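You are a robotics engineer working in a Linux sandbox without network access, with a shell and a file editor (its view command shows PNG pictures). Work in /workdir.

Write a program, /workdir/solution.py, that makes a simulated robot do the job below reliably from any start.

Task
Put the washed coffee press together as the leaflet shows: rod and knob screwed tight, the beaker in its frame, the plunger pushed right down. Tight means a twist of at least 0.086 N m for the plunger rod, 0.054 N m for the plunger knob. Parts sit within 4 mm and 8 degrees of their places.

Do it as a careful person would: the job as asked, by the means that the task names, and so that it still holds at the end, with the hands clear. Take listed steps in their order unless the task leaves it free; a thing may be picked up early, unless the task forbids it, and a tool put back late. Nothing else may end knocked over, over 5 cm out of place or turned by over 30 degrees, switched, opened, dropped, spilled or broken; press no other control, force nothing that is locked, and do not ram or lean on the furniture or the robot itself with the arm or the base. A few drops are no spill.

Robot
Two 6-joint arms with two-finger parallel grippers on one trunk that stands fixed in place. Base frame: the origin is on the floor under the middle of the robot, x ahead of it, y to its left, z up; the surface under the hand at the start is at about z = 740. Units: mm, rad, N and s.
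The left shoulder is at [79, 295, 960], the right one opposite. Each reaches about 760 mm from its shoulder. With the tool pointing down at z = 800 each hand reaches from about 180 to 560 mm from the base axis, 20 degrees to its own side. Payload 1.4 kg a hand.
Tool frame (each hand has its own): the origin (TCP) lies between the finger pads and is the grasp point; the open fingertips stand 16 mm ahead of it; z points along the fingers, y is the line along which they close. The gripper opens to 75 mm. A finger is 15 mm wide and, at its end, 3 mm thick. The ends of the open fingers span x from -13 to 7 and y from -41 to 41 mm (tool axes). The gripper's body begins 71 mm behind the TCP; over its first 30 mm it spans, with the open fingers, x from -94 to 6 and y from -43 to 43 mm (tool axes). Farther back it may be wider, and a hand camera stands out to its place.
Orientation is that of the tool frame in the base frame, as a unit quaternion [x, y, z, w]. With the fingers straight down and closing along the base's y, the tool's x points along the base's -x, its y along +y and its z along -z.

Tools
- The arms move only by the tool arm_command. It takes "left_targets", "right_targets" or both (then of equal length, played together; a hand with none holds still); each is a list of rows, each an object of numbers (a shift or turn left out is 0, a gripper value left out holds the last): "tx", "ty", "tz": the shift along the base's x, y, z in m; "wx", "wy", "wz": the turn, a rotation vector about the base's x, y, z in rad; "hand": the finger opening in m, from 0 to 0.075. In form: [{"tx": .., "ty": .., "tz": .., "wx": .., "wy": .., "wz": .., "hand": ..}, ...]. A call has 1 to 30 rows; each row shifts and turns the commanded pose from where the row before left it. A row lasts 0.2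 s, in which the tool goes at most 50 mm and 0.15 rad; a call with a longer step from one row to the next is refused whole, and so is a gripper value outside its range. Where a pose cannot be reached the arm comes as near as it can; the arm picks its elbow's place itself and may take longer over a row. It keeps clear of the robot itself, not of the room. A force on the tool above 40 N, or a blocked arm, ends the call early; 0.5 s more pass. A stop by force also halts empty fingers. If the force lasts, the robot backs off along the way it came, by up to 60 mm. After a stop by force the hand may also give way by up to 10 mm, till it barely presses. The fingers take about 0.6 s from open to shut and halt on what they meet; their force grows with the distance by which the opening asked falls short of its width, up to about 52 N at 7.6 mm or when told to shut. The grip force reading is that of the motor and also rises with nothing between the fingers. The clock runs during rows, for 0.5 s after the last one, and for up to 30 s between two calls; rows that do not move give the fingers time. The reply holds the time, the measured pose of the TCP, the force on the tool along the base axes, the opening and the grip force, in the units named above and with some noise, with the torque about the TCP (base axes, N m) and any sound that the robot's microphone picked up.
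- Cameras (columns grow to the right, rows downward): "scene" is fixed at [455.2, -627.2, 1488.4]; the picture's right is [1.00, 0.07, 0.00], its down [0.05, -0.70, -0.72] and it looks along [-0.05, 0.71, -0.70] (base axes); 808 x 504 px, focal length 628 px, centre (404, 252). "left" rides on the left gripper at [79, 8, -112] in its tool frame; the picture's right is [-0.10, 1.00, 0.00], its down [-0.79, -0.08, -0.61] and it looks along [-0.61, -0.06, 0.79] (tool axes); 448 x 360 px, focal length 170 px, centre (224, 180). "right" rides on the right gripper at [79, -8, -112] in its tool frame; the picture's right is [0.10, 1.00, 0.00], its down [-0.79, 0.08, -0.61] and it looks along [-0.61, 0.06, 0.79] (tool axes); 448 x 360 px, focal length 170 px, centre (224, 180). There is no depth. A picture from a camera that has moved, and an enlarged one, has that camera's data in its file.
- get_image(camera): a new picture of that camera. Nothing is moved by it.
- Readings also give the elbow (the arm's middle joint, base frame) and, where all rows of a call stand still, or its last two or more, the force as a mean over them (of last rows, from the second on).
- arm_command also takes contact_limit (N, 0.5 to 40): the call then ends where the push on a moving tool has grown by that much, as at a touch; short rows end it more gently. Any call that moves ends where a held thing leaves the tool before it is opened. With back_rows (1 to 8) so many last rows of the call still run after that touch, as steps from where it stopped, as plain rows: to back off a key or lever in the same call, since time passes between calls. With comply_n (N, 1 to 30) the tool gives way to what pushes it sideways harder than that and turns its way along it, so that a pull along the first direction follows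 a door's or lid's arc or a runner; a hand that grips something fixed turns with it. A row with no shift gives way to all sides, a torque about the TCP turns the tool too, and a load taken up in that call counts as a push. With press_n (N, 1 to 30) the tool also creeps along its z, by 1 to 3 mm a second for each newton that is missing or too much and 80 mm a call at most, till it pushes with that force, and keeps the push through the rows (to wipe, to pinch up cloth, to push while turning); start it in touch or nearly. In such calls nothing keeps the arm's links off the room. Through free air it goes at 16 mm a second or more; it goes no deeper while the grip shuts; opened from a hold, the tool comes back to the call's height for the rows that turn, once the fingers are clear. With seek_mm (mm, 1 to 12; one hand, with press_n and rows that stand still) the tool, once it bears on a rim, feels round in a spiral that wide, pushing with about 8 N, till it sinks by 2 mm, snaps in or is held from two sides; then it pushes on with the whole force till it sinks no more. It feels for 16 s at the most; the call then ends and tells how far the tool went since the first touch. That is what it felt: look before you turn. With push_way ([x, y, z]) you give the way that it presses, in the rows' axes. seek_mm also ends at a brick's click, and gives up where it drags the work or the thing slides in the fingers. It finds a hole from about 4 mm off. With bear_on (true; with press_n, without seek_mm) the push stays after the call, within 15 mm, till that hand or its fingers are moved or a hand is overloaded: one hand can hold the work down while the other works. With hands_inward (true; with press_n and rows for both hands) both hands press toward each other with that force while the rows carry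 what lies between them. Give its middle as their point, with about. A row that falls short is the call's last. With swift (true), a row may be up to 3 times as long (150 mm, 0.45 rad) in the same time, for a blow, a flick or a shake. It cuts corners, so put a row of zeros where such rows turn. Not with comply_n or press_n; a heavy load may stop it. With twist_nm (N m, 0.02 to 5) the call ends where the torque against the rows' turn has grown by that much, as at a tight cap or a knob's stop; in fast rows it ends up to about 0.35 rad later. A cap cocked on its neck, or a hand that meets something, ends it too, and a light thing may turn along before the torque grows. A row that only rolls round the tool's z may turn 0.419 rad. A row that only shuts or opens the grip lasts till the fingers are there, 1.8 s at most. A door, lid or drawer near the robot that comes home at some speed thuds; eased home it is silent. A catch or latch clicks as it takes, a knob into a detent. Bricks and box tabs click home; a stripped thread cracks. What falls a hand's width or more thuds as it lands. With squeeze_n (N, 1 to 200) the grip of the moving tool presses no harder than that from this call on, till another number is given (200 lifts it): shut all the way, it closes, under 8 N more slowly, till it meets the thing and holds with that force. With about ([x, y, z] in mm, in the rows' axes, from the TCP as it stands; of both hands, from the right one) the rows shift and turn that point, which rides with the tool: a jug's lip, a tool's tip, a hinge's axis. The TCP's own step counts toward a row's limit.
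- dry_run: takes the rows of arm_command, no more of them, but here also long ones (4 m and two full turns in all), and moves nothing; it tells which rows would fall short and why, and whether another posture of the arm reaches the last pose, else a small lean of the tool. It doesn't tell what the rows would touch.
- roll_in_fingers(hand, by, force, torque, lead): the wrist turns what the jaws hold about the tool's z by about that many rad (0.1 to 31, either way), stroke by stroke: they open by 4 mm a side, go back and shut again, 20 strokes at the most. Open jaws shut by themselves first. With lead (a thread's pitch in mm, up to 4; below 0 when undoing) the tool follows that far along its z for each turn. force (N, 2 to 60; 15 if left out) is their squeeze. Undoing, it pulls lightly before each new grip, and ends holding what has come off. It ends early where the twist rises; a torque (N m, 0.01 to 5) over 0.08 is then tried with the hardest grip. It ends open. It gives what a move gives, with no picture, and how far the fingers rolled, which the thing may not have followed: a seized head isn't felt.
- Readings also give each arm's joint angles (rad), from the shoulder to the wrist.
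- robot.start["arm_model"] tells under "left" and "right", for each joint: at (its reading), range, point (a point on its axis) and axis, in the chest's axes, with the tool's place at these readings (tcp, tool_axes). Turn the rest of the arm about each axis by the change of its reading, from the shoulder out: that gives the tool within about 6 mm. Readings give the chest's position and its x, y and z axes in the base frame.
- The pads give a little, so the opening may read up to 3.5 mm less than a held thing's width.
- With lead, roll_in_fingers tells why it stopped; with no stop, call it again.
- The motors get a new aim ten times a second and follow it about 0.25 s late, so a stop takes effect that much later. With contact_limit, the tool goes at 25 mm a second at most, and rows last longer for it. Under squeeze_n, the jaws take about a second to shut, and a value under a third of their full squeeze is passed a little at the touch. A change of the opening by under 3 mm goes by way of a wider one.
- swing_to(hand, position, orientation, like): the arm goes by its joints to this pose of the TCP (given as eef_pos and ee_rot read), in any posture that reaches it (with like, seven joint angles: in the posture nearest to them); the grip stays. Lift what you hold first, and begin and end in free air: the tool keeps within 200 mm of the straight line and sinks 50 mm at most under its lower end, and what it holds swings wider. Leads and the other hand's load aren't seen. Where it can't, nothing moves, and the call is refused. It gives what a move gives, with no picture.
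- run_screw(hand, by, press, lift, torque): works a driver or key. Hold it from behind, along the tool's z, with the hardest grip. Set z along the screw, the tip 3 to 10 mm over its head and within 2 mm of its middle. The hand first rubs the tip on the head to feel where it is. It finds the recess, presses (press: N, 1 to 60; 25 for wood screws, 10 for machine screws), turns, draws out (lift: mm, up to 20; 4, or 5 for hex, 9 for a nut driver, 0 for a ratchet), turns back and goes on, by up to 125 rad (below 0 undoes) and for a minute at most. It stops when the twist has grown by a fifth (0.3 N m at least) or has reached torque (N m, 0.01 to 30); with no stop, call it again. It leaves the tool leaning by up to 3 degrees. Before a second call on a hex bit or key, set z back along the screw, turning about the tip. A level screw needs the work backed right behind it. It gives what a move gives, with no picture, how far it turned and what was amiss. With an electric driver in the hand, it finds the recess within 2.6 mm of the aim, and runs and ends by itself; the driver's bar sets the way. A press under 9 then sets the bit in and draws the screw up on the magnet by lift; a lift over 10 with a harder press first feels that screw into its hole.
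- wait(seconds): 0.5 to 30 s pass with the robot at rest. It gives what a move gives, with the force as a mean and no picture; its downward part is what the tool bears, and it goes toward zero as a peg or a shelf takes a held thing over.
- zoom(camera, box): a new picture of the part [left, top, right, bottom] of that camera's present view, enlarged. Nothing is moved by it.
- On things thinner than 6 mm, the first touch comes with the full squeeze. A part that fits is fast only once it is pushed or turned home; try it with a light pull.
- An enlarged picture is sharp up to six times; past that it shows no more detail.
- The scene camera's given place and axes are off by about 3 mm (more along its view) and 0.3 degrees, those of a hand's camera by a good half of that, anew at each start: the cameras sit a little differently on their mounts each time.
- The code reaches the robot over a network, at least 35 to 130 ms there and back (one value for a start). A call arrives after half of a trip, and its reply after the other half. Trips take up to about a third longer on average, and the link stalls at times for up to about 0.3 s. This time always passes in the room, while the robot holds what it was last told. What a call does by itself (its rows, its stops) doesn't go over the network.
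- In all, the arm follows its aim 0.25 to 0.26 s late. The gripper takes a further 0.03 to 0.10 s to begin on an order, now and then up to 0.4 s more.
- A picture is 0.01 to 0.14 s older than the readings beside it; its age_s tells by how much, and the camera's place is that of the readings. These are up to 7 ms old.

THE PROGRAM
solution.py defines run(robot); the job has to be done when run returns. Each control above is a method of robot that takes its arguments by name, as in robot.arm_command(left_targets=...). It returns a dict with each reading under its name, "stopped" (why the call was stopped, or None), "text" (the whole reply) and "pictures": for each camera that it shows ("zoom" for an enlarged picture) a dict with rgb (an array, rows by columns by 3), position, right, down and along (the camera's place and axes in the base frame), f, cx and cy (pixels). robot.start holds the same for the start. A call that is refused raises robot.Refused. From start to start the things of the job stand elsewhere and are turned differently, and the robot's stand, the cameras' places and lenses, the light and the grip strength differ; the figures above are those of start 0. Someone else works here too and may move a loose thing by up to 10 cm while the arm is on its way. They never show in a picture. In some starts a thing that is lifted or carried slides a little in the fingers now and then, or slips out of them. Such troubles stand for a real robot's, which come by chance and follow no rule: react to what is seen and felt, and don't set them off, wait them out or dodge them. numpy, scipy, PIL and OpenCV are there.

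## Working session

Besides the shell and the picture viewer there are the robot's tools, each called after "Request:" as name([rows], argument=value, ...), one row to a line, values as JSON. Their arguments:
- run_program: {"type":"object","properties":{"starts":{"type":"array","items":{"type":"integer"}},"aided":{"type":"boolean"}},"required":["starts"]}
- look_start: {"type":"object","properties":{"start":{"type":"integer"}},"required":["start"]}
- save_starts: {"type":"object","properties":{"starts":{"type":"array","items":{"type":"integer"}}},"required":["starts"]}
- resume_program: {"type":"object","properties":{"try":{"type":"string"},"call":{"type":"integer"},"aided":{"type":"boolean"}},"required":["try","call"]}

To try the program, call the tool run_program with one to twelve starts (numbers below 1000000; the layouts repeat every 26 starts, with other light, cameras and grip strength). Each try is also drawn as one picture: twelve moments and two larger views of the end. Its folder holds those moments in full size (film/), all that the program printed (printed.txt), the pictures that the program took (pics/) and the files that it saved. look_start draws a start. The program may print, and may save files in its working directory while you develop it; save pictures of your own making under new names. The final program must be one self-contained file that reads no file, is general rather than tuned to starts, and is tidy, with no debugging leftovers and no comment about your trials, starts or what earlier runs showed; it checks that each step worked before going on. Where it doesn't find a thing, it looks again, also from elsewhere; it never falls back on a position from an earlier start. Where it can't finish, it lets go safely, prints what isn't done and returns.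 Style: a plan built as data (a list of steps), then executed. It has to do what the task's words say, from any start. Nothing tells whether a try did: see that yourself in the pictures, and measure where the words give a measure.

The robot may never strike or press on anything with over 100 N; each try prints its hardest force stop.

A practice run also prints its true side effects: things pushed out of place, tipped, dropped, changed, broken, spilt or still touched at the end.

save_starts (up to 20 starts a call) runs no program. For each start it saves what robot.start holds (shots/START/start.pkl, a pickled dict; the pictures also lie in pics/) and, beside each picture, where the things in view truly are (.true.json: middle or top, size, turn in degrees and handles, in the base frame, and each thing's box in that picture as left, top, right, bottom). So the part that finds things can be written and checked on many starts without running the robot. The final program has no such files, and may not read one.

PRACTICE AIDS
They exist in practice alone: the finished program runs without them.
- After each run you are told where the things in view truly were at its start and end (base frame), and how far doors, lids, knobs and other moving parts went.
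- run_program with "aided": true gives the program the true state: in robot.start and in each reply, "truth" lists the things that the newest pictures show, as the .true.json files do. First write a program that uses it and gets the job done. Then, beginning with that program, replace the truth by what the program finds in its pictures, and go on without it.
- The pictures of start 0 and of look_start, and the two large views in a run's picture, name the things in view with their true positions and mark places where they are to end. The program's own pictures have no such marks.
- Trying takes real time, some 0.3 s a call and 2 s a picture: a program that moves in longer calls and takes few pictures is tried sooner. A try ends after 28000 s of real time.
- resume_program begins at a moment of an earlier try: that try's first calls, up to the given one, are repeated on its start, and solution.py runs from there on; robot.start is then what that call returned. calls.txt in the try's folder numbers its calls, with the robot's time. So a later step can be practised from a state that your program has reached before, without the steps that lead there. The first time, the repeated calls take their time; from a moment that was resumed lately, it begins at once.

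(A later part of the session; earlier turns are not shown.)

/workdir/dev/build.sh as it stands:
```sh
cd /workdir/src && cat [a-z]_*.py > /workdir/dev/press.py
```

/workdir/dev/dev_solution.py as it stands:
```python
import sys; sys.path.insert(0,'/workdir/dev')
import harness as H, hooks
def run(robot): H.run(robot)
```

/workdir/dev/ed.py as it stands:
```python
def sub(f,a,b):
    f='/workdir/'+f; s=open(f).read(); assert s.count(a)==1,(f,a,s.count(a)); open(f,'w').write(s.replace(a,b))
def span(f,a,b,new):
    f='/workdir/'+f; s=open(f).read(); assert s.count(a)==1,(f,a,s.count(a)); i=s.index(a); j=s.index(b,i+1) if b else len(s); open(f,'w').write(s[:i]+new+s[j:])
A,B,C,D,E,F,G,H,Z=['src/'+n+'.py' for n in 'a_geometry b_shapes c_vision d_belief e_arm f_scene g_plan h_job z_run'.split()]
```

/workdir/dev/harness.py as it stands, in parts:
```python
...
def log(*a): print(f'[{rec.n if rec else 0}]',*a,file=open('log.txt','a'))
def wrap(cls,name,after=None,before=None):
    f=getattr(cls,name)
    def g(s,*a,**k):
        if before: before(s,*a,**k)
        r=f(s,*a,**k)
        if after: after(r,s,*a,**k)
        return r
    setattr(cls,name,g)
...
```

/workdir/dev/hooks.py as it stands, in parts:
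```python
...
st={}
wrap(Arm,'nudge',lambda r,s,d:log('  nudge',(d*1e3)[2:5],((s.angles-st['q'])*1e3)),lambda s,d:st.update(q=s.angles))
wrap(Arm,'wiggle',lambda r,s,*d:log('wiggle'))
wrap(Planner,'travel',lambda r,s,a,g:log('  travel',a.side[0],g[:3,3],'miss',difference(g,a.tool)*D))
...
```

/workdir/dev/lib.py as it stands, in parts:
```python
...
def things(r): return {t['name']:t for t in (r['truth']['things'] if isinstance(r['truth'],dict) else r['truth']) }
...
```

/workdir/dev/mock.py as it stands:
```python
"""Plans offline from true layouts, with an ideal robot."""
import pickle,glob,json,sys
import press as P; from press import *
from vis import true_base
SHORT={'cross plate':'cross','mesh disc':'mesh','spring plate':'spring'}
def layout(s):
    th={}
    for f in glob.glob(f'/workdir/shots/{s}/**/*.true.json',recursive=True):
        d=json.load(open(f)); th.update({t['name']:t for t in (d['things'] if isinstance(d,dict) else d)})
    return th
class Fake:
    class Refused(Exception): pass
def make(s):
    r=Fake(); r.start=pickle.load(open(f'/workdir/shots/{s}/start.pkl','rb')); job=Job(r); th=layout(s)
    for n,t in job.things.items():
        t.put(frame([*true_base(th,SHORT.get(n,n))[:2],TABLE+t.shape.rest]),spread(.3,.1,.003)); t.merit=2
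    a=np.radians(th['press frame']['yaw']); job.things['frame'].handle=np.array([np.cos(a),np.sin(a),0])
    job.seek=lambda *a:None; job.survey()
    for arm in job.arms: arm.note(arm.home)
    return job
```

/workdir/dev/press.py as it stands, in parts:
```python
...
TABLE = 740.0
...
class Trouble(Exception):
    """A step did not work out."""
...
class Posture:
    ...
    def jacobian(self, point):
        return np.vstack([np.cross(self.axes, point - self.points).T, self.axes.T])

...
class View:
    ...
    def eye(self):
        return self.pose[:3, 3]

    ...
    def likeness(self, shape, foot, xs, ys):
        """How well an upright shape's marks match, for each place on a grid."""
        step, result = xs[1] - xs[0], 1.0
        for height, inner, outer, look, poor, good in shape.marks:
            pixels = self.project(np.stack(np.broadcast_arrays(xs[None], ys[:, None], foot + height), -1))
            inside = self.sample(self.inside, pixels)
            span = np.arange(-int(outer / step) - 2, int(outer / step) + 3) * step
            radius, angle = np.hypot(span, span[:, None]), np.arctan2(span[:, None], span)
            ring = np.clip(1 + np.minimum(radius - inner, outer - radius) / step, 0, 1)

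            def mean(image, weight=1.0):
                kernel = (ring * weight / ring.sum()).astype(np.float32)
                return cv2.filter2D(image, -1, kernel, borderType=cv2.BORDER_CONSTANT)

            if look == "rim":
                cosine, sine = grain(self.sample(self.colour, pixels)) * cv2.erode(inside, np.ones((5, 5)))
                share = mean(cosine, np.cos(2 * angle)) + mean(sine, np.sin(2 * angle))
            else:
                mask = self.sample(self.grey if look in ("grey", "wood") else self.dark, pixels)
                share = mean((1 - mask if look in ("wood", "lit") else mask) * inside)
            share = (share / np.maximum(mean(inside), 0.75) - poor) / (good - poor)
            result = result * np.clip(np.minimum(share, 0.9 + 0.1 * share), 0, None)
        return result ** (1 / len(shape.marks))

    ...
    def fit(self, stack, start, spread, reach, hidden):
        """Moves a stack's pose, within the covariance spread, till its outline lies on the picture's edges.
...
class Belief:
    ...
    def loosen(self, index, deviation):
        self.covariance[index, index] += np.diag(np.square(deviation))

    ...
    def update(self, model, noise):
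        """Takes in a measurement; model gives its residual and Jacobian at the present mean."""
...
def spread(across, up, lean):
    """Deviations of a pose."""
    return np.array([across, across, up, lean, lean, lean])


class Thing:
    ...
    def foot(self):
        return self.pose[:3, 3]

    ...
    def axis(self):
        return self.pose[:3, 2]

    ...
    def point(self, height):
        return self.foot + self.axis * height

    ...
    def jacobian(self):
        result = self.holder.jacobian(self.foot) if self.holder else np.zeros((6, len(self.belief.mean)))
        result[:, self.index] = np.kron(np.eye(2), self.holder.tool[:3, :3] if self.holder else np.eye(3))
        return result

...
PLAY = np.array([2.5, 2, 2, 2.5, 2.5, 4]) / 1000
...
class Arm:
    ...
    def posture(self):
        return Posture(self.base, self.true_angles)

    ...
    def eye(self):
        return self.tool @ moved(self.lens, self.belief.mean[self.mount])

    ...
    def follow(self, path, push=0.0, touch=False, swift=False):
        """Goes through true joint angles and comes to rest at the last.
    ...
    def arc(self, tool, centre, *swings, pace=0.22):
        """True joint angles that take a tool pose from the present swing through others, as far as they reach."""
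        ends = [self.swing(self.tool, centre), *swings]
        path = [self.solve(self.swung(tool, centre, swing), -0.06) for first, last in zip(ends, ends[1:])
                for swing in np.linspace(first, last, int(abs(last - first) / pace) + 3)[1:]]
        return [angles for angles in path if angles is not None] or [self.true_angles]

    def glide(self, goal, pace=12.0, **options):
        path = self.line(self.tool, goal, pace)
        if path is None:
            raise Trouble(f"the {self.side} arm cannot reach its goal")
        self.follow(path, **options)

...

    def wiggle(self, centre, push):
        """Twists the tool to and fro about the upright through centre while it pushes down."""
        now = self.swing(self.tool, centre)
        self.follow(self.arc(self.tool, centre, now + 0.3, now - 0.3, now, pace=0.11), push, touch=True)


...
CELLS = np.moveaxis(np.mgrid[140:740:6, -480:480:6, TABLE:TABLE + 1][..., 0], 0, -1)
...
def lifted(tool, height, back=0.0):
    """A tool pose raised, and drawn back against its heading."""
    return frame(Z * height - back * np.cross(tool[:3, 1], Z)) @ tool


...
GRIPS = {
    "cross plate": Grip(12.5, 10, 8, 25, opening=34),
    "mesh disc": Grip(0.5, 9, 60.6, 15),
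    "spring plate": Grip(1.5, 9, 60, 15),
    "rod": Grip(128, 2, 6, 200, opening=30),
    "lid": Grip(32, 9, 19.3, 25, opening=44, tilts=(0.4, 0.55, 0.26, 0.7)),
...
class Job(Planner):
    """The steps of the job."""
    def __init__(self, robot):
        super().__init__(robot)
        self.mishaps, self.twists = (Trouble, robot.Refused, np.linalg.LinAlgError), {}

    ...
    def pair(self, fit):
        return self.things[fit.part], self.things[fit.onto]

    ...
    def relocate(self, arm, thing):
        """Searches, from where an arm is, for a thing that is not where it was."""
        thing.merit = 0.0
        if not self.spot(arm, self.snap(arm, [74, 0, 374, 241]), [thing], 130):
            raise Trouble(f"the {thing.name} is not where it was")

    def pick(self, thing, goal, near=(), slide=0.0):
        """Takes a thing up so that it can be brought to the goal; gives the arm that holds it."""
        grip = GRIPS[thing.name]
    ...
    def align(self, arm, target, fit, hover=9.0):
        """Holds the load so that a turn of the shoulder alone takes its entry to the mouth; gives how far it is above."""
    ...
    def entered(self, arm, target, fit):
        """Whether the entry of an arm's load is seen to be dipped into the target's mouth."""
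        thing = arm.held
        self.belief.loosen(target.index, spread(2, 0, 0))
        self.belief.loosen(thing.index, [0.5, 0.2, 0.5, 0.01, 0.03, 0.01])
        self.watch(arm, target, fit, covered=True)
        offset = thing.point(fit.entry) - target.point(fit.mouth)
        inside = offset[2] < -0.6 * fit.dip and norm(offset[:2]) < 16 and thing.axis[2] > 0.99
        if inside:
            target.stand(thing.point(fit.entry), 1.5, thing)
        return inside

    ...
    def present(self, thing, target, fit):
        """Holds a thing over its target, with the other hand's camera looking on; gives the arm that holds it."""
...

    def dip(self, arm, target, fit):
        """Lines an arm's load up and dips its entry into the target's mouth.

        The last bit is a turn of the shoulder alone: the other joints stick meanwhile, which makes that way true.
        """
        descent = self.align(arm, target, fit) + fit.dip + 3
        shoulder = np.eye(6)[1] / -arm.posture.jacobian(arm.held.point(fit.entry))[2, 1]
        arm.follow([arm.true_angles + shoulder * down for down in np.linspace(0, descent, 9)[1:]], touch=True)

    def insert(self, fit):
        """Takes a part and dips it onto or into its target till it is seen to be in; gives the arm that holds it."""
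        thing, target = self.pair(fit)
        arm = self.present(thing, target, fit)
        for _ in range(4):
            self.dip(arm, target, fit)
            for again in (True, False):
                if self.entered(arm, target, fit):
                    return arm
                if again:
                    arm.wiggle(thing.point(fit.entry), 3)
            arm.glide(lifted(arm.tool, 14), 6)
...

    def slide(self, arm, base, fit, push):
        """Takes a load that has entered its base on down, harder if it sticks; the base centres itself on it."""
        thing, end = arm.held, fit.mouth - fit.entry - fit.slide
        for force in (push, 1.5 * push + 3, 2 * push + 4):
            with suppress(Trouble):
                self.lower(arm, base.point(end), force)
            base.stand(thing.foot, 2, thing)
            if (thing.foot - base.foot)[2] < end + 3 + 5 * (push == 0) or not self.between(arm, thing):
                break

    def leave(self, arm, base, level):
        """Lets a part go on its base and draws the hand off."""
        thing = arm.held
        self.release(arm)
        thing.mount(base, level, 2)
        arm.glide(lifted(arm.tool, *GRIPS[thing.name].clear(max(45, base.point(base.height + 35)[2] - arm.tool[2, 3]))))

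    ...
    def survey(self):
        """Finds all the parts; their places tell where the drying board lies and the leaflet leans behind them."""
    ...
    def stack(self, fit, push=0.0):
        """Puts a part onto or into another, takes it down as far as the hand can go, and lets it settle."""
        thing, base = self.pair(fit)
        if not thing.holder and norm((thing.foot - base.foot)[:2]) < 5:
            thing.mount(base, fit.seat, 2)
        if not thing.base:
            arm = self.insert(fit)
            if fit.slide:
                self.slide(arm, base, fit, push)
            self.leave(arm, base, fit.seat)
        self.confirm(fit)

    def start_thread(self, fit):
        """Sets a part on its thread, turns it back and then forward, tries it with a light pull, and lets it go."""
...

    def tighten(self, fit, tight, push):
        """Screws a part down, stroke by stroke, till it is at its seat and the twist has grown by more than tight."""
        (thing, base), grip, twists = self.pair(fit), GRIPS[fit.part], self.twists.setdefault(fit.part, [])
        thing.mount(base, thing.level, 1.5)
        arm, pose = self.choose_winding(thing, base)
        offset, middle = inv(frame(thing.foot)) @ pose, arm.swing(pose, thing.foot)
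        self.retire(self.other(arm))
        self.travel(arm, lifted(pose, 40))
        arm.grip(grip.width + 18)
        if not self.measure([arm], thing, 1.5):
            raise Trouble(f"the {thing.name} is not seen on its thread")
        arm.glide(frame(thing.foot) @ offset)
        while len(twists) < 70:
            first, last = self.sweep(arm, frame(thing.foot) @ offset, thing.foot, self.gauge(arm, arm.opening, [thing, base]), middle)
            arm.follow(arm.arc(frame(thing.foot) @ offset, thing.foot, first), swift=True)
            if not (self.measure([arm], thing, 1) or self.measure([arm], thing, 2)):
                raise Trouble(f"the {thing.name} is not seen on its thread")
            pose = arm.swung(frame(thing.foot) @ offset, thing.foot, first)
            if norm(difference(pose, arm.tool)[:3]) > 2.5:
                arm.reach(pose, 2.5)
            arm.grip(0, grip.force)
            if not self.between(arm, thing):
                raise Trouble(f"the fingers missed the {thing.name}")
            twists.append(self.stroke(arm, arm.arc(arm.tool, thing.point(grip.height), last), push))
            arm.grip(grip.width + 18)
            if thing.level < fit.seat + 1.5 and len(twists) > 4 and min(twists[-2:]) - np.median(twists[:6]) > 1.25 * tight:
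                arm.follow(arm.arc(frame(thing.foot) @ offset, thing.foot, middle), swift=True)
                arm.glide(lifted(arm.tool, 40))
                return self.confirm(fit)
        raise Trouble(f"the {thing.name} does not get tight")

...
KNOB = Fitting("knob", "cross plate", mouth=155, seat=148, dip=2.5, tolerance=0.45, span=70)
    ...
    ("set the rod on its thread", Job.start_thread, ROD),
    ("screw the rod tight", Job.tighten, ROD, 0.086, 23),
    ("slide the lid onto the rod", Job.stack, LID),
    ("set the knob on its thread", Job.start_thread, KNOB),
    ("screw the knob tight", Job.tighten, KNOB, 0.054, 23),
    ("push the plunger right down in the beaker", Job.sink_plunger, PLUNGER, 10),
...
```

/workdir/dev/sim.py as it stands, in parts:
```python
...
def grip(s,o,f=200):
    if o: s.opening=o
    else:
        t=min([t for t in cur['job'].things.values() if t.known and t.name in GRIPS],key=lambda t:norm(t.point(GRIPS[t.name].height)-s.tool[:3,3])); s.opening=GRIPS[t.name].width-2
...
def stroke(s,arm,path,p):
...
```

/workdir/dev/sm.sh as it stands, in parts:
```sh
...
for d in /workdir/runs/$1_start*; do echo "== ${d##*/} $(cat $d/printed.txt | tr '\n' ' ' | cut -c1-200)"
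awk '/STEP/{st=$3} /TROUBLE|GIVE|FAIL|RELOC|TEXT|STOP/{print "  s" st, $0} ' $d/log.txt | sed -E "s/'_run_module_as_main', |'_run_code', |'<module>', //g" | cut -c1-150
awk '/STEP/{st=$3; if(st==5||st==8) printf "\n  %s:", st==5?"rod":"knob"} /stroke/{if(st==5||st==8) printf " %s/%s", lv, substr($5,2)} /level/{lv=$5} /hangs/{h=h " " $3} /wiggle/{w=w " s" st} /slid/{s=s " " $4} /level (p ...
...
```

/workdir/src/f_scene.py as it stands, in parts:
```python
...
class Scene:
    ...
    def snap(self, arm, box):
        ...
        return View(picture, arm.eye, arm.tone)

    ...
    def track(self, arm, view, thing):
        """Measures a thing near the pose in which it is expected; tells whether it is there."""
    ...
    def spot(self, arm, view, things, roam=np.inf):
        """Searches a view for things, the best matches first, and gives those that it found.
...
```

```bash
cd /workdir; ls runs | tr '\n' ' ' | cut -c1-1500; echo; grep -H -E "out of the hand|STOP|thud|slid[^ ]|left the|slipp" runs/*/log.txt | grep -v "slid to" | grep -v "slide the lid" | sed -E "s/'_run_module_as_main', |'_run_code', |'<module>', //g" | cut -c1-190 | head -40; du -sh runs; df -h /workdir | tail -1
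```

```text
002_start0 003_start4 004_start3 005_start4 006_start12 007_start12 008_start7 009_start0 009_start2 009_start3 009_start7 009_start8 009_start9 010_start4 011_start3 011_start7 011_start8 012_start3 012_start8 013_start4 014_start4 015_start4 016_start4 017_start4 018_start4 019_start4 020_start4 021_start4 022_start4 023_start4 024_start4 024_start7 024_start9 025_start4 025_start7 025_start9 026_start4 027_start4 028_start4 029_start4 030_start12 030_start4 030_start5 030_start9 031_start12 031_start3 031_start5 031_start7 031_start9 032_start0 032_start1 032_start10 032_start2 032_start3 032_start5 032_start6 032_start8 033_start0 033_start12 033_start2 033_start3 033_start5 033_start6 033_start7 033_start8 034_start27 034_start28 034_start30 034_start31 034_start32 034_start35 034_start36 034_start37 

runs/030_start4/log.txt:[43] STOP stopped in row 19 (left hand): the held thing left the tool; the commanded pose is now the measured one
runs/030_start4/log.txt:[43]   TEXT heard: thud
runs/030_start4/log.txt:[43] RECOVER Trouble('the left arm stopped in row 19 (left hand): the held thing left the tool; the commanded pose is now the measured one') ['stack', 'g', 'insert', 
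runs/031_start5/log.txt:[336] STOP stopped in row 4 (right hand): the force on the tool passed its limit at 40 N (the readings are from after the stop); the commanded pose is now the measure
runs/031_start7/log.txt:[63] STOP stopped in row 4 (left hand): the held thing left the tool; the commanded pose is now the measured one
runs/031_start7/log.txt:press.Trouble: the left arm stopped in row 4 (left hand): the held thing left the tool; the commanded pose is now the measured one
runs/032_start2/log.txt:[409]   TEXT heard: thud
runs/032_start3/log.txt:[992]   TEXT heard: thud, thud, thud
runs/032_start5/log.txt:[767]   TEXT heard: thud, thud
runs/032_start6/log.txt:[788]   TEXT heard: thud, thud
runs/032_start6/log.txt:[789]   TEXT heard: thud, thud, thud
runs/032_start8/log.txt:[737]   TEXT heard: thud
runs/032_start8/log.txt:[738]   TEXT heard: thud
runs/033_start2/log.txt:[586] STOP stopped in row 4 (left hand): the arm was blocked; the commanded pose is now the measured one
6.7G	runs
/dev/vda        252G  8.3G   73G  11% /
```

```bash
cd /workdir/dev; python3 - <<'E'
from ed import *
sub(C,'''        for height, inner, outer, look, poor, good in shape.marks:
''','''        marks = [mark for mark in shape.marks if mark[3] != "wood" or foot < TABLE + 60]
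        for height, inner, outer, look, poor, good in marks:
''')
sub(C,'(1 / len(shape.marks))','(1 / len(marks))')
sub(H,'''        thing.merit = 0.0
        if not self.spot(arm, self.snap(arm, [74, 0, 374, 241]), [thing], 130):
''','''        thing.merit = 0.0
        self.belief.loosen(thing.index, spread(4, 0, 0))
        self.belief.loosen(arm.play, 2 * PLAY)
        view = self.snap(arm, [74, 0, 374, 241])
        if not (self.track(arm, view, thing) or self.spot(arm, view, [thing], 130)):
''')
sub(H,'norm(offset[:2]) < 16 and thing.axis[2] > 0.99','norm(offset[:2]) < 28 and thing.axis[2] > 0.985')
span(H,'    def dip(self','    def slide(self','''    def dip(self, arm, target, fit):
        """Lines an arm's load up and dips its entry into the target's mouth."""
        descent = self.align(arm, target, fit) + fit.dip + 3
        arm.descend(arm.held.point(fit.entry), descent)

    def insert(self, fit):
        """Takes a part and dips it onto or into its target till it is seen to be in; gives the arm that holds it."""
        thing, target = self.pair(fit)
        arm = self.present(thing, target, fit)
        tries = (lambda: self.dip(arm, target, fit), lambda: arm.descend(thing.point(fit.entry), 6),
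                 lambda: arm.wiggle(thing.point(fit.entry), 3))
        for _ in range(4):
            for move in tries:
                move()
                if self.entered(arm, target, fit):
                    return arm
            arm.glide(lifted(arm.tool, 14), 6)
        raise Trouble(f"the {thing.name} does not go onto the {target.name}")

''')
sub(E,'''    def wiggle(self''','''    def descend(self, point, depth):
        """Takes a point of the hand down by a turn of the shoulder alone; the other joints stick, which makes the way true."""
        shoulder = np.eye(6)[1] / -self.posture.jacobian(point)[2, 1]
        self.follow([self.true_angles + shoulder * down for down in np.linspace(0, depth, 9)[1:]], touch=True)

    def wiggle(self''')
sub(H,'''                self.slide(arm, base, fit, push)
            self.leave(arm, base, fit.seat)
''','''                self.slide(arm, base, fit, push)
                if (thing.point(fit.entry) - base.foot)[2] > fit.mouth - 20:
                    raise Trouble(f"the {thing.name} sticks at the mouth of the {base.name}")
            self.leave(arm, base, fit.seat)
''')
sub(H,'''    def tighten(self, fit, tight, push):
        """Screws a part down, stroke by stroke, till it is at its seat and the twist has grown by more than tight."""
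        (thing, base), grip, twists = self.pair(fit), GRIPS[fit.part], self.twists.setdefault(fit.part, [])
''','''    def tighten(self, fit, tight, push, slips=np.inf):
        """Screws a part down, stroke by stroke, till it is at its seat and the twist has grown well beyond tight.

        A part that a later step will tighten further is left when the fingers have slipped on it so many times there.
        """
        (thing, base), grip, strokes = self.pair(fit), GRIPS[fit.part], self.strokes.setdefault(fit.part, [])
''')
sub(H,'while len(twists) < 70:','while len(strokes) < 60:')
sub(H,'''            twists.append(self.stroke(arm, arm.arc(arm.tool, thing.point(grip.height), last), push))
            arm.grip(grip.width + 18)
            if thing.level < fit.seat + 1.5 and len(twists) > 4 and min(twists[-2:]) - np.median(twists[:6]) > 1.25 * tight:
''','''            strokes.append((thing.level, self.stroke(arm, arm.arc(arm.tool, thing.point(grip.height), last), push)))
            arm.grip(grip.width + 18)
            levels, twists = np.transpose(strokes)
            rises = np.sort(twists[levels < fit.seat + 1.5] - np.median(twists[:6]))
            if len(rises) > slips or len(rises) > 1 and rises[-2:].mean() > 1.25 * tight:
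''')
sub(H,'self.mishaps, self.twists =','self.mishaps, self.strokes =')
sub(Z,'ROD, 0.086, 23)','ROD, 0.086, 15, 7)')
sub(Z,'''("screw the knob tight", Job.tighten, KNOB, 0.054, 23)''','''("screw the knob tight, and by it the rod once more", Job.tighten, KNOB, 0.086, 21)''')
sub('dev/mock.py','''    job.seek=lambda *a:None; job.survey()
''','''    job.seek=lambda *a:None; job.survey()
    job.wood[:]=CELLS[...,0]>min(t.foot[0] for t in job.things.values())-40
''')
sub('dev/hooks.py',"wrap(Arm,'wiggle'","wrap(Arm,'descend',lambda r,s,p,d:log('descend %.1f'%d))\nwrap(Scene,'refit',lambda r,s,a,v,t:log('   refit',t.name,r,t.foot-st['p']),lambda s,a,v,t:st.update(p=t.foot))\nwrap(Arm,'wiggle'")
E
sh build.sh; time python3 sim.py '[0]'; cp dev_solution.py ../solution.py
```

```text
0/0 20s cr:l0.26 [462, 413] me:r0.26 sp:r0.40 ro:l0.26 sw3.0 li:r0.55 kn:r0.26 sw3.0 pl:r1.25 be:r1.22
1/0 19s cr:r0.26 [405, 411] me:l0.26 sp:l0.40 ro:l0.55 sw3.0 li:r0.55 kn:r0.26 sw3.0 pl:r0.55 be:r1.22
2/0 21s cr:r0.26 [509, 318] me:r0.26 sp:r0.40 ro:l0.55 sw3.0 li:r0.55 kn:r0.26 sw3.0 pl:r0.55 be:r1.18
3/0 17s [415, 425] me:l0.26 sp:l0.55 ro:l0.55 sw3.0 li:l0.55 kn:r0.26 sw3.0 pl:r0.70 be:r1.18
4/0 15s [443, 415] me:l0.26 sp:l0.55 ro:l0.26 sw3.0 li:r0.55 kn:r0.26 sw3.0 pl:r0.55 be:r1.22
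5/0 16s cr:r0.26 [438, 360] me:l0.26 sp:l0.40 ro:l0.40 sw3.0 li:r0.55 kn:r0.26 sw3.0 pl:r0.55 be:l1.22
6/0 19s cr:r0.26 [462, 413] me:l0.26 sp:l0.55 ro:l0.40 sw3.0 li:r0.55 kn:r0.26 sw3.0 pl:r0.55 be:l1.22
7/0 20s cr:l0.55 [385, 469] me:l0.26 sp:l0.40 ro:l0.40 sw3.0 li:r0.55 kn:l0.26 sw3.0 pl:r0.55 be:r1.18
8/0 16s cr:l0.26 [496, 500] me:l0.26 sp:l0.40 ro:l0.55 sw3.0 li:l0.70 kn:l0.40 sw2.7 pl:r0.55 be:l1.18
9/0 21s cr:r0.26 [531, 469] me:r0.26 sp:r0.40 ro:l0.55 sw3.0 li:r0.55 kn:r0.26 sw3.0 pl:r0.55 be:l1.18
10/0 15s cr:l0.26 [458, 463] me:l0.26 sp:l0.40 ro:l0.70 sw3.0 li:r0.55 kn:r0.26 sw3.0 pl:r0.70 be:r1.22
11/0 15s cr:r0.26 [389, 452] me:l0.26 sp:l0.40 ro:l0.26 sw3.0 li:r0.55 kn:r0.26 sw3.0 pl:r0.55 be:l1.18
12/0 13s cr:l0.26 [439, 423] me:l0.26 sp:l0.40 ro:l0.40 sw3.0 li:l0.55 kn:r0.26 sw3.0 pl:r0.90 be:r1.18
13 of 13
real	1m57.976s
user	3m46.042s
sys	0m0.495s
```

Request:
run_program(starts=[27,30,56,59,82,53,54,61])

```text
start 27: the program ran to its end; ended at 1034 s after 535 calls; force stops 0; side effects: none; picture: runs/035_start27/film.png
truly, at the start (base frame, mm): cross plate middle [303.0, 5.0, 749.0], turned 61.0 degrees; mesh disc middle [422.0, 92.0, 759.0], turned -83.0 degrees; spring plate middle [516.0, 103.0, 760.0], turned -83.0 degrees; press lid middle [408.0, -59.0, 759.0], turned -107.0 degrees; glass beaker middle [474.0, -204.0, 799.0], turned 8.0 degrees; press frame middle [516.0, -47.0, 793.0], turned 87.0 degrees; plunger rod middle [596.0, 112.0, 822.0], turned -173.0 degrees; plunger knob middle [331.0, -159.0, 752.0], turned -51.0 degrees; drying board middle [501.0, 101.0, 749.0], turned -83.0 degrees; tea towel middle [436.0, -407.0, 757.0]; pizza box lid flap middle [485.0, 377.0, 741.0], turned to 0.0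 degrees (shut 90.0, open 0.0); pizza box right lid wing middle [376.0, 487.0, 741.0], turned to 0.0 degrees (shut 90.0, open 0.0)
truly, at the end (base frame, mm): cross plate middle [506.0, -77.0, 758.0], turned 110.0 degrees; mesh disc middle [505.0, -76.0, 752.0], turned -72.0 degrees; spring plate middle [506.0, -77.0, 754.0], turned -92.0 degrees; press lid middle [505.0, -77.0, 871.0], turned 97.0 degrees; glass beaker middle [505.0, -77.0, 805.0], turned 67.0 degrees; press frame middle [511.0, -55.0, 793.0], turned 73.0 degrees; plunger rod middle [506.0, -77.0, 830.0], turned 175.0 degrees; plunger knob middle [506.0, -77.0, 909.0], turned 143.0 degrees; tea towel middle [436.0, -407.0, 757.0]; pizza box right lid wing middle [376.0, 487.0, 741.0], turned to 0.0 degrees (shut 90.0, open 0.0); pizza box lid flap middle [485.0, 377.0, 741.0], turned to 0.0 degrees (shut 90.0, open 0.0); pizza box lid middle [485.0, 491.0, 741.0], turned to 0.0 degrees (shut 90.0, open 0.0); drying board middle [501.0, 101.0, 749.0], turned -83.0 degrees; pizza box right back ear middle [368.0, 610.0, 741.0], turned to 0.0 degrees (shut 90.0, open 0.0)
truly, parts that move: pizza box lid flap turns from 90 (shut) to 0 (open) degrees: 0 at the start, 0 to 0 on the way, 0 at the end; pizza box right lid wing turns from 90 (shut) to 0 (open) degrees: 0 at the start, 0 to 0 on the way, 0 at the end; pizza box lid turns from 90 (shut) to 0 (open) degrees: 0 at the start, 0 to 0 on the way, 0 at the end; pizza box right back ear turns from 90 (shut) to 0 (open) degrees: 0 at the start, 0 to 0 on the way, 0 at the end; pizza box left lid wing turns from 90 (shut) to 0 (open) degrees: 0 at the start, 0 to 0 on the way, 0 at the end

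start 30: the program ran to its end; ended at 1000 s after 516 calls; force stops 0; side effects: none; picture: runs/035_start30/film.png
truly, at the start (base frame, mm): cross plate middle [367.0, -20.0, 749.0], turned -124.0 degrees; mesh disc middle [320.0, 136.0, 759.0], turned -90.0 degrees; spring plate middle [415.0, 135.0, 760.0], turned -90.0 degrees; press lid middle [350.0, -143.0, 759.0], turned -55.0 degrees; glass beaker middle [491.0, -142.0, 799.0], turned 106.0 degrees; press frame middle [513.0, 12.0, 793.0], turned 31.0 degrees; plunger rod middle [495.0, 134.0, 822.0], turned 180.0 degrees; plunger knob middle [397.0, -231.0, 752.0], turned -162.0 degrees; drying board middle [400.0, 135.0, 749.0], turned -90.0 degrees; pizza box lid flap middle [435.0, 377.0, 741.0], turned to 0.0 degrees (shut 90.0, open 0.0); tea towel middle [386.0, -407.0, 757.0]; pizza box right lid wing middle [326.0, 487.0, 741.0], turned to 0.0 degrees (shut 90.0, open 0.0); pizza box lid middle [435.0, 491.0, 741.0], turned to 0.0 degrees (shut 90.0, open 0.0)
truly, at the end (base frame, mm): cross plate middle [483.0, -5.0, 758.0], turned 160.0 degrees; mesh disc middle [483.0, -5.0, 752.0], turned 135.0 degrees; spring plate middle [483.0, -5.0, 754.0], turned 161.0 degrees; press lid middle [483.0, -5.0, 871.0], turned -121.0 degrees; glass beaker middle [483.0, -4.0, 805.0], turned 117.0 degrees; press frame middle [503.0, 6.0, 793.0], turned 28.0 degrees; plunger rod middle [483.0, -5.0, 830.0], turned 127.0 degrees; plunger knob middle [483.0, -5.0, 909.0], turned -114.0 degrees; tea towel middle [386.0, -407.0, 757.0]; pizza box lid flap middle [435.0, 377.0, 741.0], turned to 0.0 degrees (shut 90.0, open 0.0); drying board middle [400.0, 135.0, 749.0], turned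 -90.0 degrees; pizza box right lid wing middle [326.0, 487.0, 741.0], turned to 0.0 degrees (shut 90.0, open 0.0); pizza box lid middle [435.0, 491.0, 741.0], turned to 0.0 degrees (shut 90.0, open 0.0); pizza box left lid wing middle [544.0, 487.0, 741.0], turned to 0.0 degrees (shut 90.0, open 0.0); pizza box right back ear middle [318.0, 610.0, 741.0], turned to 0.0 degrees (shut 90.0, open 0.0); pizza box back wall middle [435.0, 609.0, 741.0], turned to -0.0 degrees (shut 90.0, open 0.0)
truly, parts that move: pizza box lid flap turns from 90 (shut) to 0 (open) degrees: 0 at the start, 0 to 0 on the way, 0 at the end; pizza box right lid wing turns from 90 (shut) to 0 (open) degrees: 0 at the start, 0 to 0 on the way, 0 at the end; pizza box lid turns from 90 (shut) to 0 (open) degrees: 0 at the start, 0 to 0 on the way, 0 at the end; pizza box left lid wing turns from 90 (shut) to 0 (open) degrees: 0 at the start, 0 to 0 on the way, 0 at the end; pizza box right back ear turns from 90 (shut) to 0 (open) degrees: 0 at the start, 0 to 0 on the way, 0 at the end; pizza box back wall turns from 90 (shut) to 0 (open) degrees: -0 at the start, -0 to -0 on the way, -0 at the end

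start 56: the program ran to its end; ended at 949 s after 497 calls; force stops 0; side effects: none; picture: runs/035_start56/film.png
truly, at the start (base frame, mm): cross plate middle [367.0, -20.0, 749.0], turned -124.0 degrees; mesh disc middle [320.0, 136.0, 759.0], turned -90.0 degrees; spring plate middle [415.0, 135.0, 760.0], turned -90.0 degrees; press lid middle [350.0, -143.0, 759.0], turned -55.0 degrees; glass beaker middle [491.0, -142.0, 799.0], turned 106.0 degrees; press frame middle [513.0, 12.0, 793.0], turned 31.0 degrees; plunger rod middle [495.0, 134.0, 822.0], turned 180.0 degrees; plunger knob middle [397.0, -231.0, 752.0], turned -162.0 degrees; drying board middle [400.0, 135.0, 749.0], turned -90.0 degrees; pizza box lid flap middle [435.0, 377.0, 741.0], turned to 0.0 degrees (shut 90.0, open 0.0); pizza box right lid wing middle [326.0, 487.0, 741.0], turned to 0.0 degrees (shut 90.0, open 0.0); tea towel middle [386.0, -407.0, 757.0]; pizza box lid middle [435.0, 491.0, 741.0], turned to 0.0 degrees (shut 90.0, open 0.0)
truly, at the end (base frame, mm): cross plate middle [487.0, -6.0, 758.0], turned 26.0 degrees; mesh disc middle [487.0, -6.0, 752.0], turned 3.0 degrees; spring plate middle [487.0, -6.0, 754.0], turned 29.0 degrees; press lid middle [487.0, -6.0, 871.0], turned -49.0 degrees; glass beaker middle [488.0, -6.0, 805.0], turned 124.0 degrees; press frame middle [507.0, 7.0, 793.0], turned 34.0 degrees; plunger rod middle [487.0, -6.0, 830.0], turned -81.0 degrees; plunger knob middle [487.0, -6.0, 909.0], turned -109.0 degrees; tea towel middle [386.0, -407.0, 757.0]; pizza box lid flap middle [435.0, 377.0, 741.0], turned to 0.0 degrees (shut 90.0, open 0.0); drying board middle [400.0, 135.0, 749.0], turned -90.0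 degrees; pizza box right lid wing middle [326.0, 487.0, 741.0], turned to 0.0 degrees (shut 90.0, open 0.0); pizza box lid middle [435.0, 491.0, 741.0], turned to 0.0 degrees (shut 90.0, open 0.0); pizza box left lid wing middle [544.0, 487.0, 741.0], turned to 0.0 degrees (shut 90.0, open 0.0); pizza box right back ear middle [318.0, 610.0, 741.0], turned to 0.0 degrees (shut 90.0, open 0.0); pizza box back wall middle [435.0, 609.0, 741.0], turned to -0.0 degrees (shut 90.0, open 0.0)
truly, parts that move: pizza box lid flap turns from 90 (shut) to 0 (open) degrees: 0 at the start, 0 to 0 on the way, 0 at the end; pizza box right lid wing turns from 90 (shut) to 0 (open) degrees: 0 at the start, 0 to 0 on the way, 0 at the end; pizza box lid turns from 90 (shut) to 0 (open) degrees: 0 at the start, 0 to 0 on the way, 0 at the end; pizza box right back ear turns from 90 (shut) to 0 (open) degrees: 0 at the start, 0 to 0 on the way, 0 at the end; pizza box left lid wing turns from 90 (shut) to 0 (open) degrees: 0 at the start, 0 to 0 on the way, 0 at the end; pizza box back wall turns from 90 (shut) to 0 (open) degrees: -0 at the start, -0 to -0 on the way, -0 at the end

start 59: the program ran to its end; ended at 1015 s after 508 calls; force stops 0; side effects: none; picture: runs/035_start59/film.png
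truly, at the start (base frame, mm): cross plate middle [533.0, 59.0, 749.0], turned 79.0 degrees; mesh disc middle [411.0, 187.0, 759.0], turned -72.0 degrees; spring plate middle [501.0, 217.0, 760.0], turned -72.0 degrees; press lid middle [339.0, -18.0, 759.0], turned -12.0 degrees; glass beaker middle [486.0, -180.0, 799.0], turned -85.0 degrees; press frame middle [526.0, -37.0, 793.0], turned -173.0 degrees; plunger rod middle [576.0, 242.0, 822.0], turned -162.0 degrees; plunger knob middle [328.0, -106.0, 752.0], turned 116.0 degrees; drying board middle [486.0, 212.0, 749.0], turned -72.0 degrees; pizza box lid flap middle [485.0, 377.0, 741.0], turned to 0.0 degrees (shut 90.0, open 0.0); pizza box right lid wing middle [376.0, 487.0, 741.0], turned to 0.0 degrees (shut 90.0, open 0.0)
truly, at the end (base frame, mm): cross plate middle [537.0, -43.0, 758.0], turned 78.0 degrees; mesh disc middle [538.0, -43.0, 752.0], turned -161.0 degrees; spring plate middle [537.0, -42.0, 754.0], turned -151.0 degrees; press lid middle [537.0, -42.0, 871.0], turned 135.0 degrees; glass beaker middle [538.0, -43.0, 805.0], turned -55.0 degrees; press frame middle [516.0, -40.0, 793.0], turned 173.0 degrees; plunger rod middle [537.0, -43.0, 830.0], turned 124.0 degrees; plunger knob middle [537.0, -43.0, 909.0], turned -91.0 degrees; tea towel middle [436.0, -407.0, 757.0]; pizza box right lid wing middle [376.0, 487.0, 741.0], turned to 0.0 degrees (shut 90.0, open 0.0); drying board middle [486.0, 212.0, 749.0], turned -72.0 degrees; pizza box lid flap middle [485.0, 377.0, 741.0], turned to 0.0 degrees (shut 90.0, open 0.0); pizza box lid middle [485.0, 491.0, 741.0], turned to 0.0 degrees (shut 90.0, open 0.0); pizza box right back ear middle [368.0, 610.0, 741.0],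 turned to 0.0 degrees (shut 90.0, open 0.0)
truly, parts that move: pizza box lid flap turns from 90 (shut) to 0 (open) degrees: 0 at the start, 0 to 0 on the way, 0 at the end; pizza box right lid wing turns from 90 (shut) to 0 (open) degrees: 0 at the start, 0 to 0 on the way, 0 at the end; pizza box lid turns from 90 (shut) to 0 (open) degrees: 0 at the start, 0 to 0 on the way, 0 at the end; pizza box right back ear turns from 90 (shut) to 0 (open) degrees: 0 at the start, 0 to 0 on the way, 0 at the end; pizza box left lid wing turns from 90 (shut) to 0 (open) degrees: 0 at the start, 0 to 0 on the way, 0 at the end; pizza box back wall turns from 90 (shut) to 0 (open) degrees: -0 at the start, -0 to -0 on the way, -0 at the end; pizza box left back ear turns from 90 (shut) to 0 (open) degrees: 0 at the start, 0 to 0 on the way, 0 at the end

start 82: the program ran to its end; ended at 905 s after 446 calls; force stops 0; side effects: press knob is still touched; picture: runs/035_start82/film.png
truly, at the start (base frame, mm): cross plate middle [367.0, -20.0, 749.0], turned -124.0 degrees; mesh disc middle [320.0, 136.0, 759.0], turned -90.0 degrees; spring plate middle [415.0, 135.0, 760.0], turned -90.0 degrees; press lid middle [350.0, -143.0, 759.0], turned -55.0 degrees; glass beaker middle [491.0, -142.0, 799.0], turned 106.0 degrees; press frame middle [513.0, 12.0, 793.0], turned 31.0 degrees; plunger rod middle [495.0, 134.0, 822.0], turned 180.0 degrees; plunger knob middle [397.0, -231.0, 752.0], turned -162.0 degrees; drying board middle [400.0, 135.0, 749.0], turned -90.0 degrees; tea towel middle [386.0, -407.0, 757.0]; pizza box lid flap middle [435.0, 377.0, 741.0], turned to 0.0 degrees (shut 90.0, open 0.0); pizza box right lid wing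 middle [326.0, 487.0, 741.0], turned to 0.0 degrees (shut 90.0, open 0.0)
truly, at the end (base frame, mm): cross plate middle [310.0, 303.0, 749.0], turned 151.0 degrees; mesh disc middle [309.0, 303.0, 743.0], turned 127.0 degrees; spring plate middle [310.0, 303.0, 745.0], turned 152.0 degrees; press lid middle [309.0, 303.0, 772.0], turned 47.0 degrees; glass beaker middle [491.0, -142.0, 799.0], turned 106.0 degrees; press frame middle [513.0, 12.0, 793.0], turned 31.0 degrees; plunger rod middle [309.0, 304.0, 821.0], turned 58.0 degrees; plunger knob middle [309.0, 304.0, 905.0], turned -94.0 degrees; pizza box lid flap middle [435.0, 377.0, 741.0], turned to 0.0 degrees (shut 90.0, open 0.0); pizza box right lid wing middle [326.0, 487.0, 741.0], turned to 0.0 degrees (shut 90.0, open 0.0); drying board middle [400.0, 135.0, 749.0], turned -90.0 degrees; pizza box lid middle [435.0, 491.0, 741.0], turned to 0.0 degrees (shut 90.0, open 0.0); tea towel middle [386.0, -407.0, 757.0]; pizza box left lid wing middle [544.0, 487.0, 741.0], turned to 0.0 degrees (shut 90.0, open 0.0); pizza box back wall middle [435.0, 609.0, 741.0], turned to -0.0 degrees (shut 90.0, open 0.0); pizza box left back ear middle [553.0, 610.0, 741.0], turned to 0.0 degrees (shut 90.0, open 0.0)
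truly, parts that move: pizza box lid flap turns from 90 (shut) to 0 (open) degrees: 0 at the start, 0 to 0 on the way, 0 at the end; pizza box right lid wing turns from 90 (shut) to 0 (open) degrees: 0 at the start, 0 to 0 on the way, 0 at the end; pizza box lid turns from 90 (shut) to 0 (open) degrees: 0 at the start, 0 to 0 on the way, 0 at the end; pizza box left lid wing turns from 90 (shut) to 0 (open) degrees: 0 at the start, 0 to 0 on the way, 0 at the end; pizza box right back ear turns from 90 (shut) to 0 (open) degrees: 0 at the start, 0 to 0 on the way, 0 at the end; pizza box back wall turns from 90 (shut) to 0 (open) degrees: -0 at the start, -0 to -0 on the way, -0 at the end; pizza box left back ear turns from 90 (shut) to 0 (open) degrees: 0 at the start, 0 to 0 on the way, 0 at the end
[443] step 7 the left arm fell short

start 53: the program ran to its end; ended at 1080 s after 557 calls; force stops 0; side effects: none; picture: runs/035_start53/film.png
truly, at the start (base frame, mm): cross plate middle [303.0, 5.0, 749.0], turned 61.0 degrees; mesh disc middle [422.0, 92.0, 759.0], turned -83.0 degrees; spring plate middle [516.0, 103.0, 760.0], turned -83.0 degrees; press lid middle [408.0, -59.0, 759.0], turned -107.0 degrees; glass beaker middle [474.0, -204.0, 799.0], turned 8.0 degrees; press frame middle [516.0, -47.0, 793.0], turned 87.0 degrees; plunger rod middle [596.0, 112.0, 822.0], turned -173.0 degrees; plunger knob middle [331.0, -159.0, 752.0], turned -51.0 degrees; pizza box right lid wing middle [376.0, 487.0, 741.0], turned to 0.0 degrees (shut 90.0, open 0.0); pizza box right back ear middle [368.0, 610.0, 741.0], turned to 0.0 degrees (shut 90.0, open 0.0); pizza box lid middle [485.0, 491.0, 741.0], turned to 0.0 degrees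 (shut 90.0, open 0.0); pizza box lid flap middle [485.0, 377.0, 741.0], turned to 0.0 degrees (shut 90.0, open 0.0); pizza box back wall middle [485.0, 609.0, 741.0], turned to -0.0 degrees (shut 90.0, open 0.0); pizza box right side middle [367.0, 731.0, 741.0], turned to 0.0 degrees (shut 90.0, open 0.0); pizza box left lid wing middle [594.0, 487.0, 741.0], turned to 0.0 degrees (shut 90.0, open 0.0); pizza box middle [485.0, 731.0, 741.0], turned 180.0 degrees
truly, at the end (base frame, mm): cross plate middle [502.0, -74.0, 758.0], turned -134.0 degrees; mesh disc middle [502.0, -75.0, 752.0], turned 59.0 degrees; spring plate middle [502.0, -75.0, 754.0], turned 26.0 degrees; press lid middle [502.0, -74.0, 871.0], turned 167.0 degrees; glass beaker middle [502.0, -74.0, 805.0], turned -3.0 degrees; press frame middle [511.0, -53.0, 793.0], turned 68.0 degrees; plunger rod middle [502.0, -74.0, 830.0], turned -73.0 degrees; plunger knob middle [502.0, -74.0, 909.0], turned -103.0 degrees; tea towel middle [436.0, -407.0, 757.0]; pizza box right lid wing middle [376.0, 487.0, 741.0], turned to 0.0 degrees (shut 90.0, open 0.0); pizza box lid flap middle [485.0, 377.0, 741.0], turned to 0.0 degrees (shut 90.0, open 0.0); pizza box lid middle [485.0, 491.0, 741.0], turned to 0.0 degrees (shut 90.0, open 0.0); drying board middle [501.0, 101.0, 749.0], turned -83.0 degrees; pizza box right back ear middle [368.0, 610.0, 741.0], turned to 0.0 degrees (shut 90.0, open 0.0)
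truly, parts that move: pizza box right lid wing turns from 90 (shut) to 0 (open) degrees: 0 at the start, 0 to 0 on the way, 0 at the end; pizza box right back ear turns from 90 (shut) to 0 (open) degrees: 0 at the start, 0 to 0 on the way, 0 at the end; pizza box lid turns from 90 (shut) to 0 (open) degrees: 0 at the start, 0 to 0 on the way, 0 at the end; pizza box lid flap turns from 90 (shut) to 0 (open) degrees: 0 at the start, 0 to 0 on the way, 0 at the end; pizza box back wall turns from 90 (shut) to 0 (open) degrees: -0 at the start, -0 to -0 on the way, -0 at the end; pizza box right side turns from 90 (shut) to 0 (open) degrees: 0 at the start, 0 to 0 on the way, 0 at the end; pizza box left lid wing turns from 90 (shut) to 0 (open) degrees: 0 at the start, 0 to 0 on the way, 0 at the end

start 54: the program ran to its end; ended at 1148 s after 594 calls; force stops 0; side effects: none; picture: runs/035_start54/film.png
truly, at the start (base frame, mm): cross plate middle [309.0, -169.0, 749.0], turned 162.0 degrees; mesh disc middle [347.0, -23.0, 759.0], turned -76.0 degrees; spring plate middle [439.0, 0.0, 760.0], turned -76.0 degrees; press lid middle [329.0, -351.0, 759.0], turned -73.0 degrees; glass beaker middle [460.0, -315.0, 799.0], turned 28.0 degrees; press frame middle [508.0, -183.0, 793.0], turned 178.0 degrees; plunger rod middle [517.0, 19.0, 822.0], turned -166.0 degrees; plunger knob middle [384.0, -118.0, 752.0], turned -70.0 degrees; drying board middle [425.0, -4.0, 749.0], turned -76.0 degrees; pizza box lid flap middle [435.0, 227.0, 741.0], turned to 0.0 degrees (shut 90.0, open 0.0); pizza box right lid wing middle [326.0, 337.0, 741.0], turned to 0.0 degrees (shut 90.0, open 0.0); tea towel middle [386.0, -557.0, 757.0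]; pizza box lid middle [435.0, 341.0, 741.0], turned to 0.0 degrees (shut 90.0, open 0.0)
truly, at the end (base frame, mm): cross plate middle [526.0, -176.0, 758.0], turned 71.0 degrees; mesh disc middle [526.0, -176.0, 752.0], turned 168.0 degrees; spring plate middle [526.0, -176.0, 754.0], turned -152.0 degrees; press lid middle [526.0, -176.0, 871.0], turned 115.0 degrees; glass beaker middle [526.0, -176.0, 805.0], turned 82.0 degrees; press frame middle [505.0, -181.0, 793.0], turned -165.0 degrees; plunger rod middle [526.0, -176.0, 830.0], turned 33.0 degrees; plunger knob middle [526.0, -176.0, 909.0], turned 86.0 degrees; pizza box right lid wing middle [326.0, 337.0, 741.0], turned to 0.0 degrees (shut 90.0, open 0.0); pizza box lid middle [435.0, 341.0, 741.0], turned to 0.0 degrees (shut 90.0, open 0.0); pizza box lid flap middle [435.0, 227.0, 741.0], turned to 0.0 degrees (shut 90.0, open 0.0); pizza box right back ear middle [317.0, 460.0, 741.0], turned to 0.0 degrees (shut 90.0, open 0.0); pizza box back wall middle [435.0, 459.0, 741.0], turned to -0.0 degrees (shut 90.0, open 0.0); pizza box left lid wing middle [544.0, 337.0, 741.0], turned to 0.0 degrees (shut 90.0, open 0.0); tea towel middle [386.0, -557.0, 757.0]; pizza box right side middle [317.0, 581.0, 741.0], turned to 0.0 degrees (shut 90.0, open 0.0)
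truly, parts that move: pizza box lid flap turns from 90 (shut) to 0 (open) degrees: 0 at the start, 0 to 0 on the way, 0 at the end; pizza box right lid wing turns from 90 (shut) to 0 (open) degrees: 0 at the start, 0 to 0 on the way, 0 at the end; pizza box lid turns from 90 (shut) to 0 (open) degrees: 0 at the start, 0 to 0 on the way, 0 at the end; pizza box left lid wing turns from 90 (shut) to 0 (open) degrees: 0 at the start, 0 to 0 on the way, 0 at the end; pizza box right back ear turns from 90 (shut) to 0 (open) degrees: 0 at the start, 0 to 0 on the way, 0 at the end; pizza box back wall turns from 90 (shut) to 0 (open) degrees: -0 at the start, -0 to -0 on the way, -0 at the end; pizza box right side turns from 90 (shut) to 0 (open) degrees: 0 at the start, 0 to 0 on the way, 0 at the end

start 61: the program ran to its end; ended at 1213 s after 600 calls; force stops 0; side effects: none; picture: runs/035_start61/film.png
truly, at the start (base frame, mm): cross plate middle [497.0, -71.0, 749.0], turned -103.0 degrees; mesh disc middle [356.0, 34.0, 759.0], turned -81.0 degrees; spring plate middle [450.0, 49.0, 760.0], turned -81.0 degrees; press lid middle [381.0, -90.0, 759.0], turned -64.0 degrees; glass beaker middle [309.0, -273.0, 799.0], turned -98.0 degrees; press frame middle [462.0, -249.0, 793.0], turned 116.0 degrees; plunger rod middle [529.0, 61.0, 822.0], turned -171.0 degrees; plunger knob middle [408.0, -371.0, 752.0], turned 105.0 degrees; drying board middle [435.0, 47.0, 749.0], turned -81.0 degrees; pizza box lid flap middle [435.0, 227.0, 741.0], turned to 0.0 degrees (shut 90.0, open 0.0); pizza box right lid wing middle [326.0, 337.0, 741.0], turned to 0.0 degrees (shut 90.0, open 0.0); tea towel middle [386.0, -557.0, 757.0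]; pizza box lid middle [435.0, 341.0, 741.0], turned to 0.0 degrees (shut 90.0, open 0.0)
truly, at the end (base frame, mm): cross plate middle [470.0, -263.0, 758.0], turned -94.0 degrees; mesh disc middle [471.0, -262.0, 752.0], turned -85.0 degrees; spring plate middle [471.0, -262.0, 754.0], turned -140.0 degrees; press lid middle [471.0, -263.0, 871.0], turned 91.0 degrees; glass beaker middle [471.0, -262.0, 805.0], turned -76.0 degrees; press frame middle [460.0, -244.0, 793.0], turned 120.0 degrees; plunger rod middle [470.0, -263.0, 830.0], turned 133.0 degrees; plunger knob middle [470.0, -263.0, 909.0], turned -49.0 degrees; pizza box right lid wing middle [326.0, 337.0, 741.0], turned to 0.0 degrees (shut 90.0, open 0.0); pizza box lid middle [435.0, 341.0, 741.0], turned to 0.0 degrees (shut 90.0, open 0.0); pizza box lid flap middle [435.0, 227.0, 741.0], turned to 0.0 degrees (shut 90.0, open 0.0); pizza box right back ear middle [317.0, 460.0, 741.0], turned to 0.0 degrees (shut 90.0, open 0.0); pizza box back wall middle [435.0, 459.0, 741.0], turned to -0.0 degrees (shut 90.0, open 0.0); tea towel middle [386.0, -557.0, 757.0]; pizza box left lid wing middle [544.0, 337.0, 741.0], turned to 0.0 degrees (shut 90.0, open 0.0); drying board middle [435.0, 45.0, 749.0], turned -82.0 degrees
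truly, parts that move: pizza box lid flap turns from 90 (shut) to 0 (open) degrees: 0 at the start, 0 to 0 on the way, 0 at the end; pizza box right lid wing turns from 90 (shut) to 0 (open) degrees: 0 at the start, 0 to 0 on the way, 0 at the end; pizza box lid turns from 90 (shut) to 0 (open) degrees: 0 at the start, 0 to 0 on the way, 0 at the end; pizza box left lid wing turns from 90 (shut) to 0 (open) degrees: 0 at the start, 0 to 0 on the way, 0 at the end; pizza box right back ear turns from 90 (shut) to 0 (open) degrees: 0 at the start, 0 to 0 on the way, 0 at the end; pizza box back wall turns from 90 (shut) to 0 (open) degrees: -0 at the start, -0 to -0 on the way, -0 at the end; pizza box right side turns from 90 (shut) to 0 (open) degrees: 0 at the start, 0 to 0 on the way, 0 at the end; pizza box left back ear turns from 90 (shut) to 0 (open) degrees: 0 at the start, 0 to 0 on the way, 0 at the end
```

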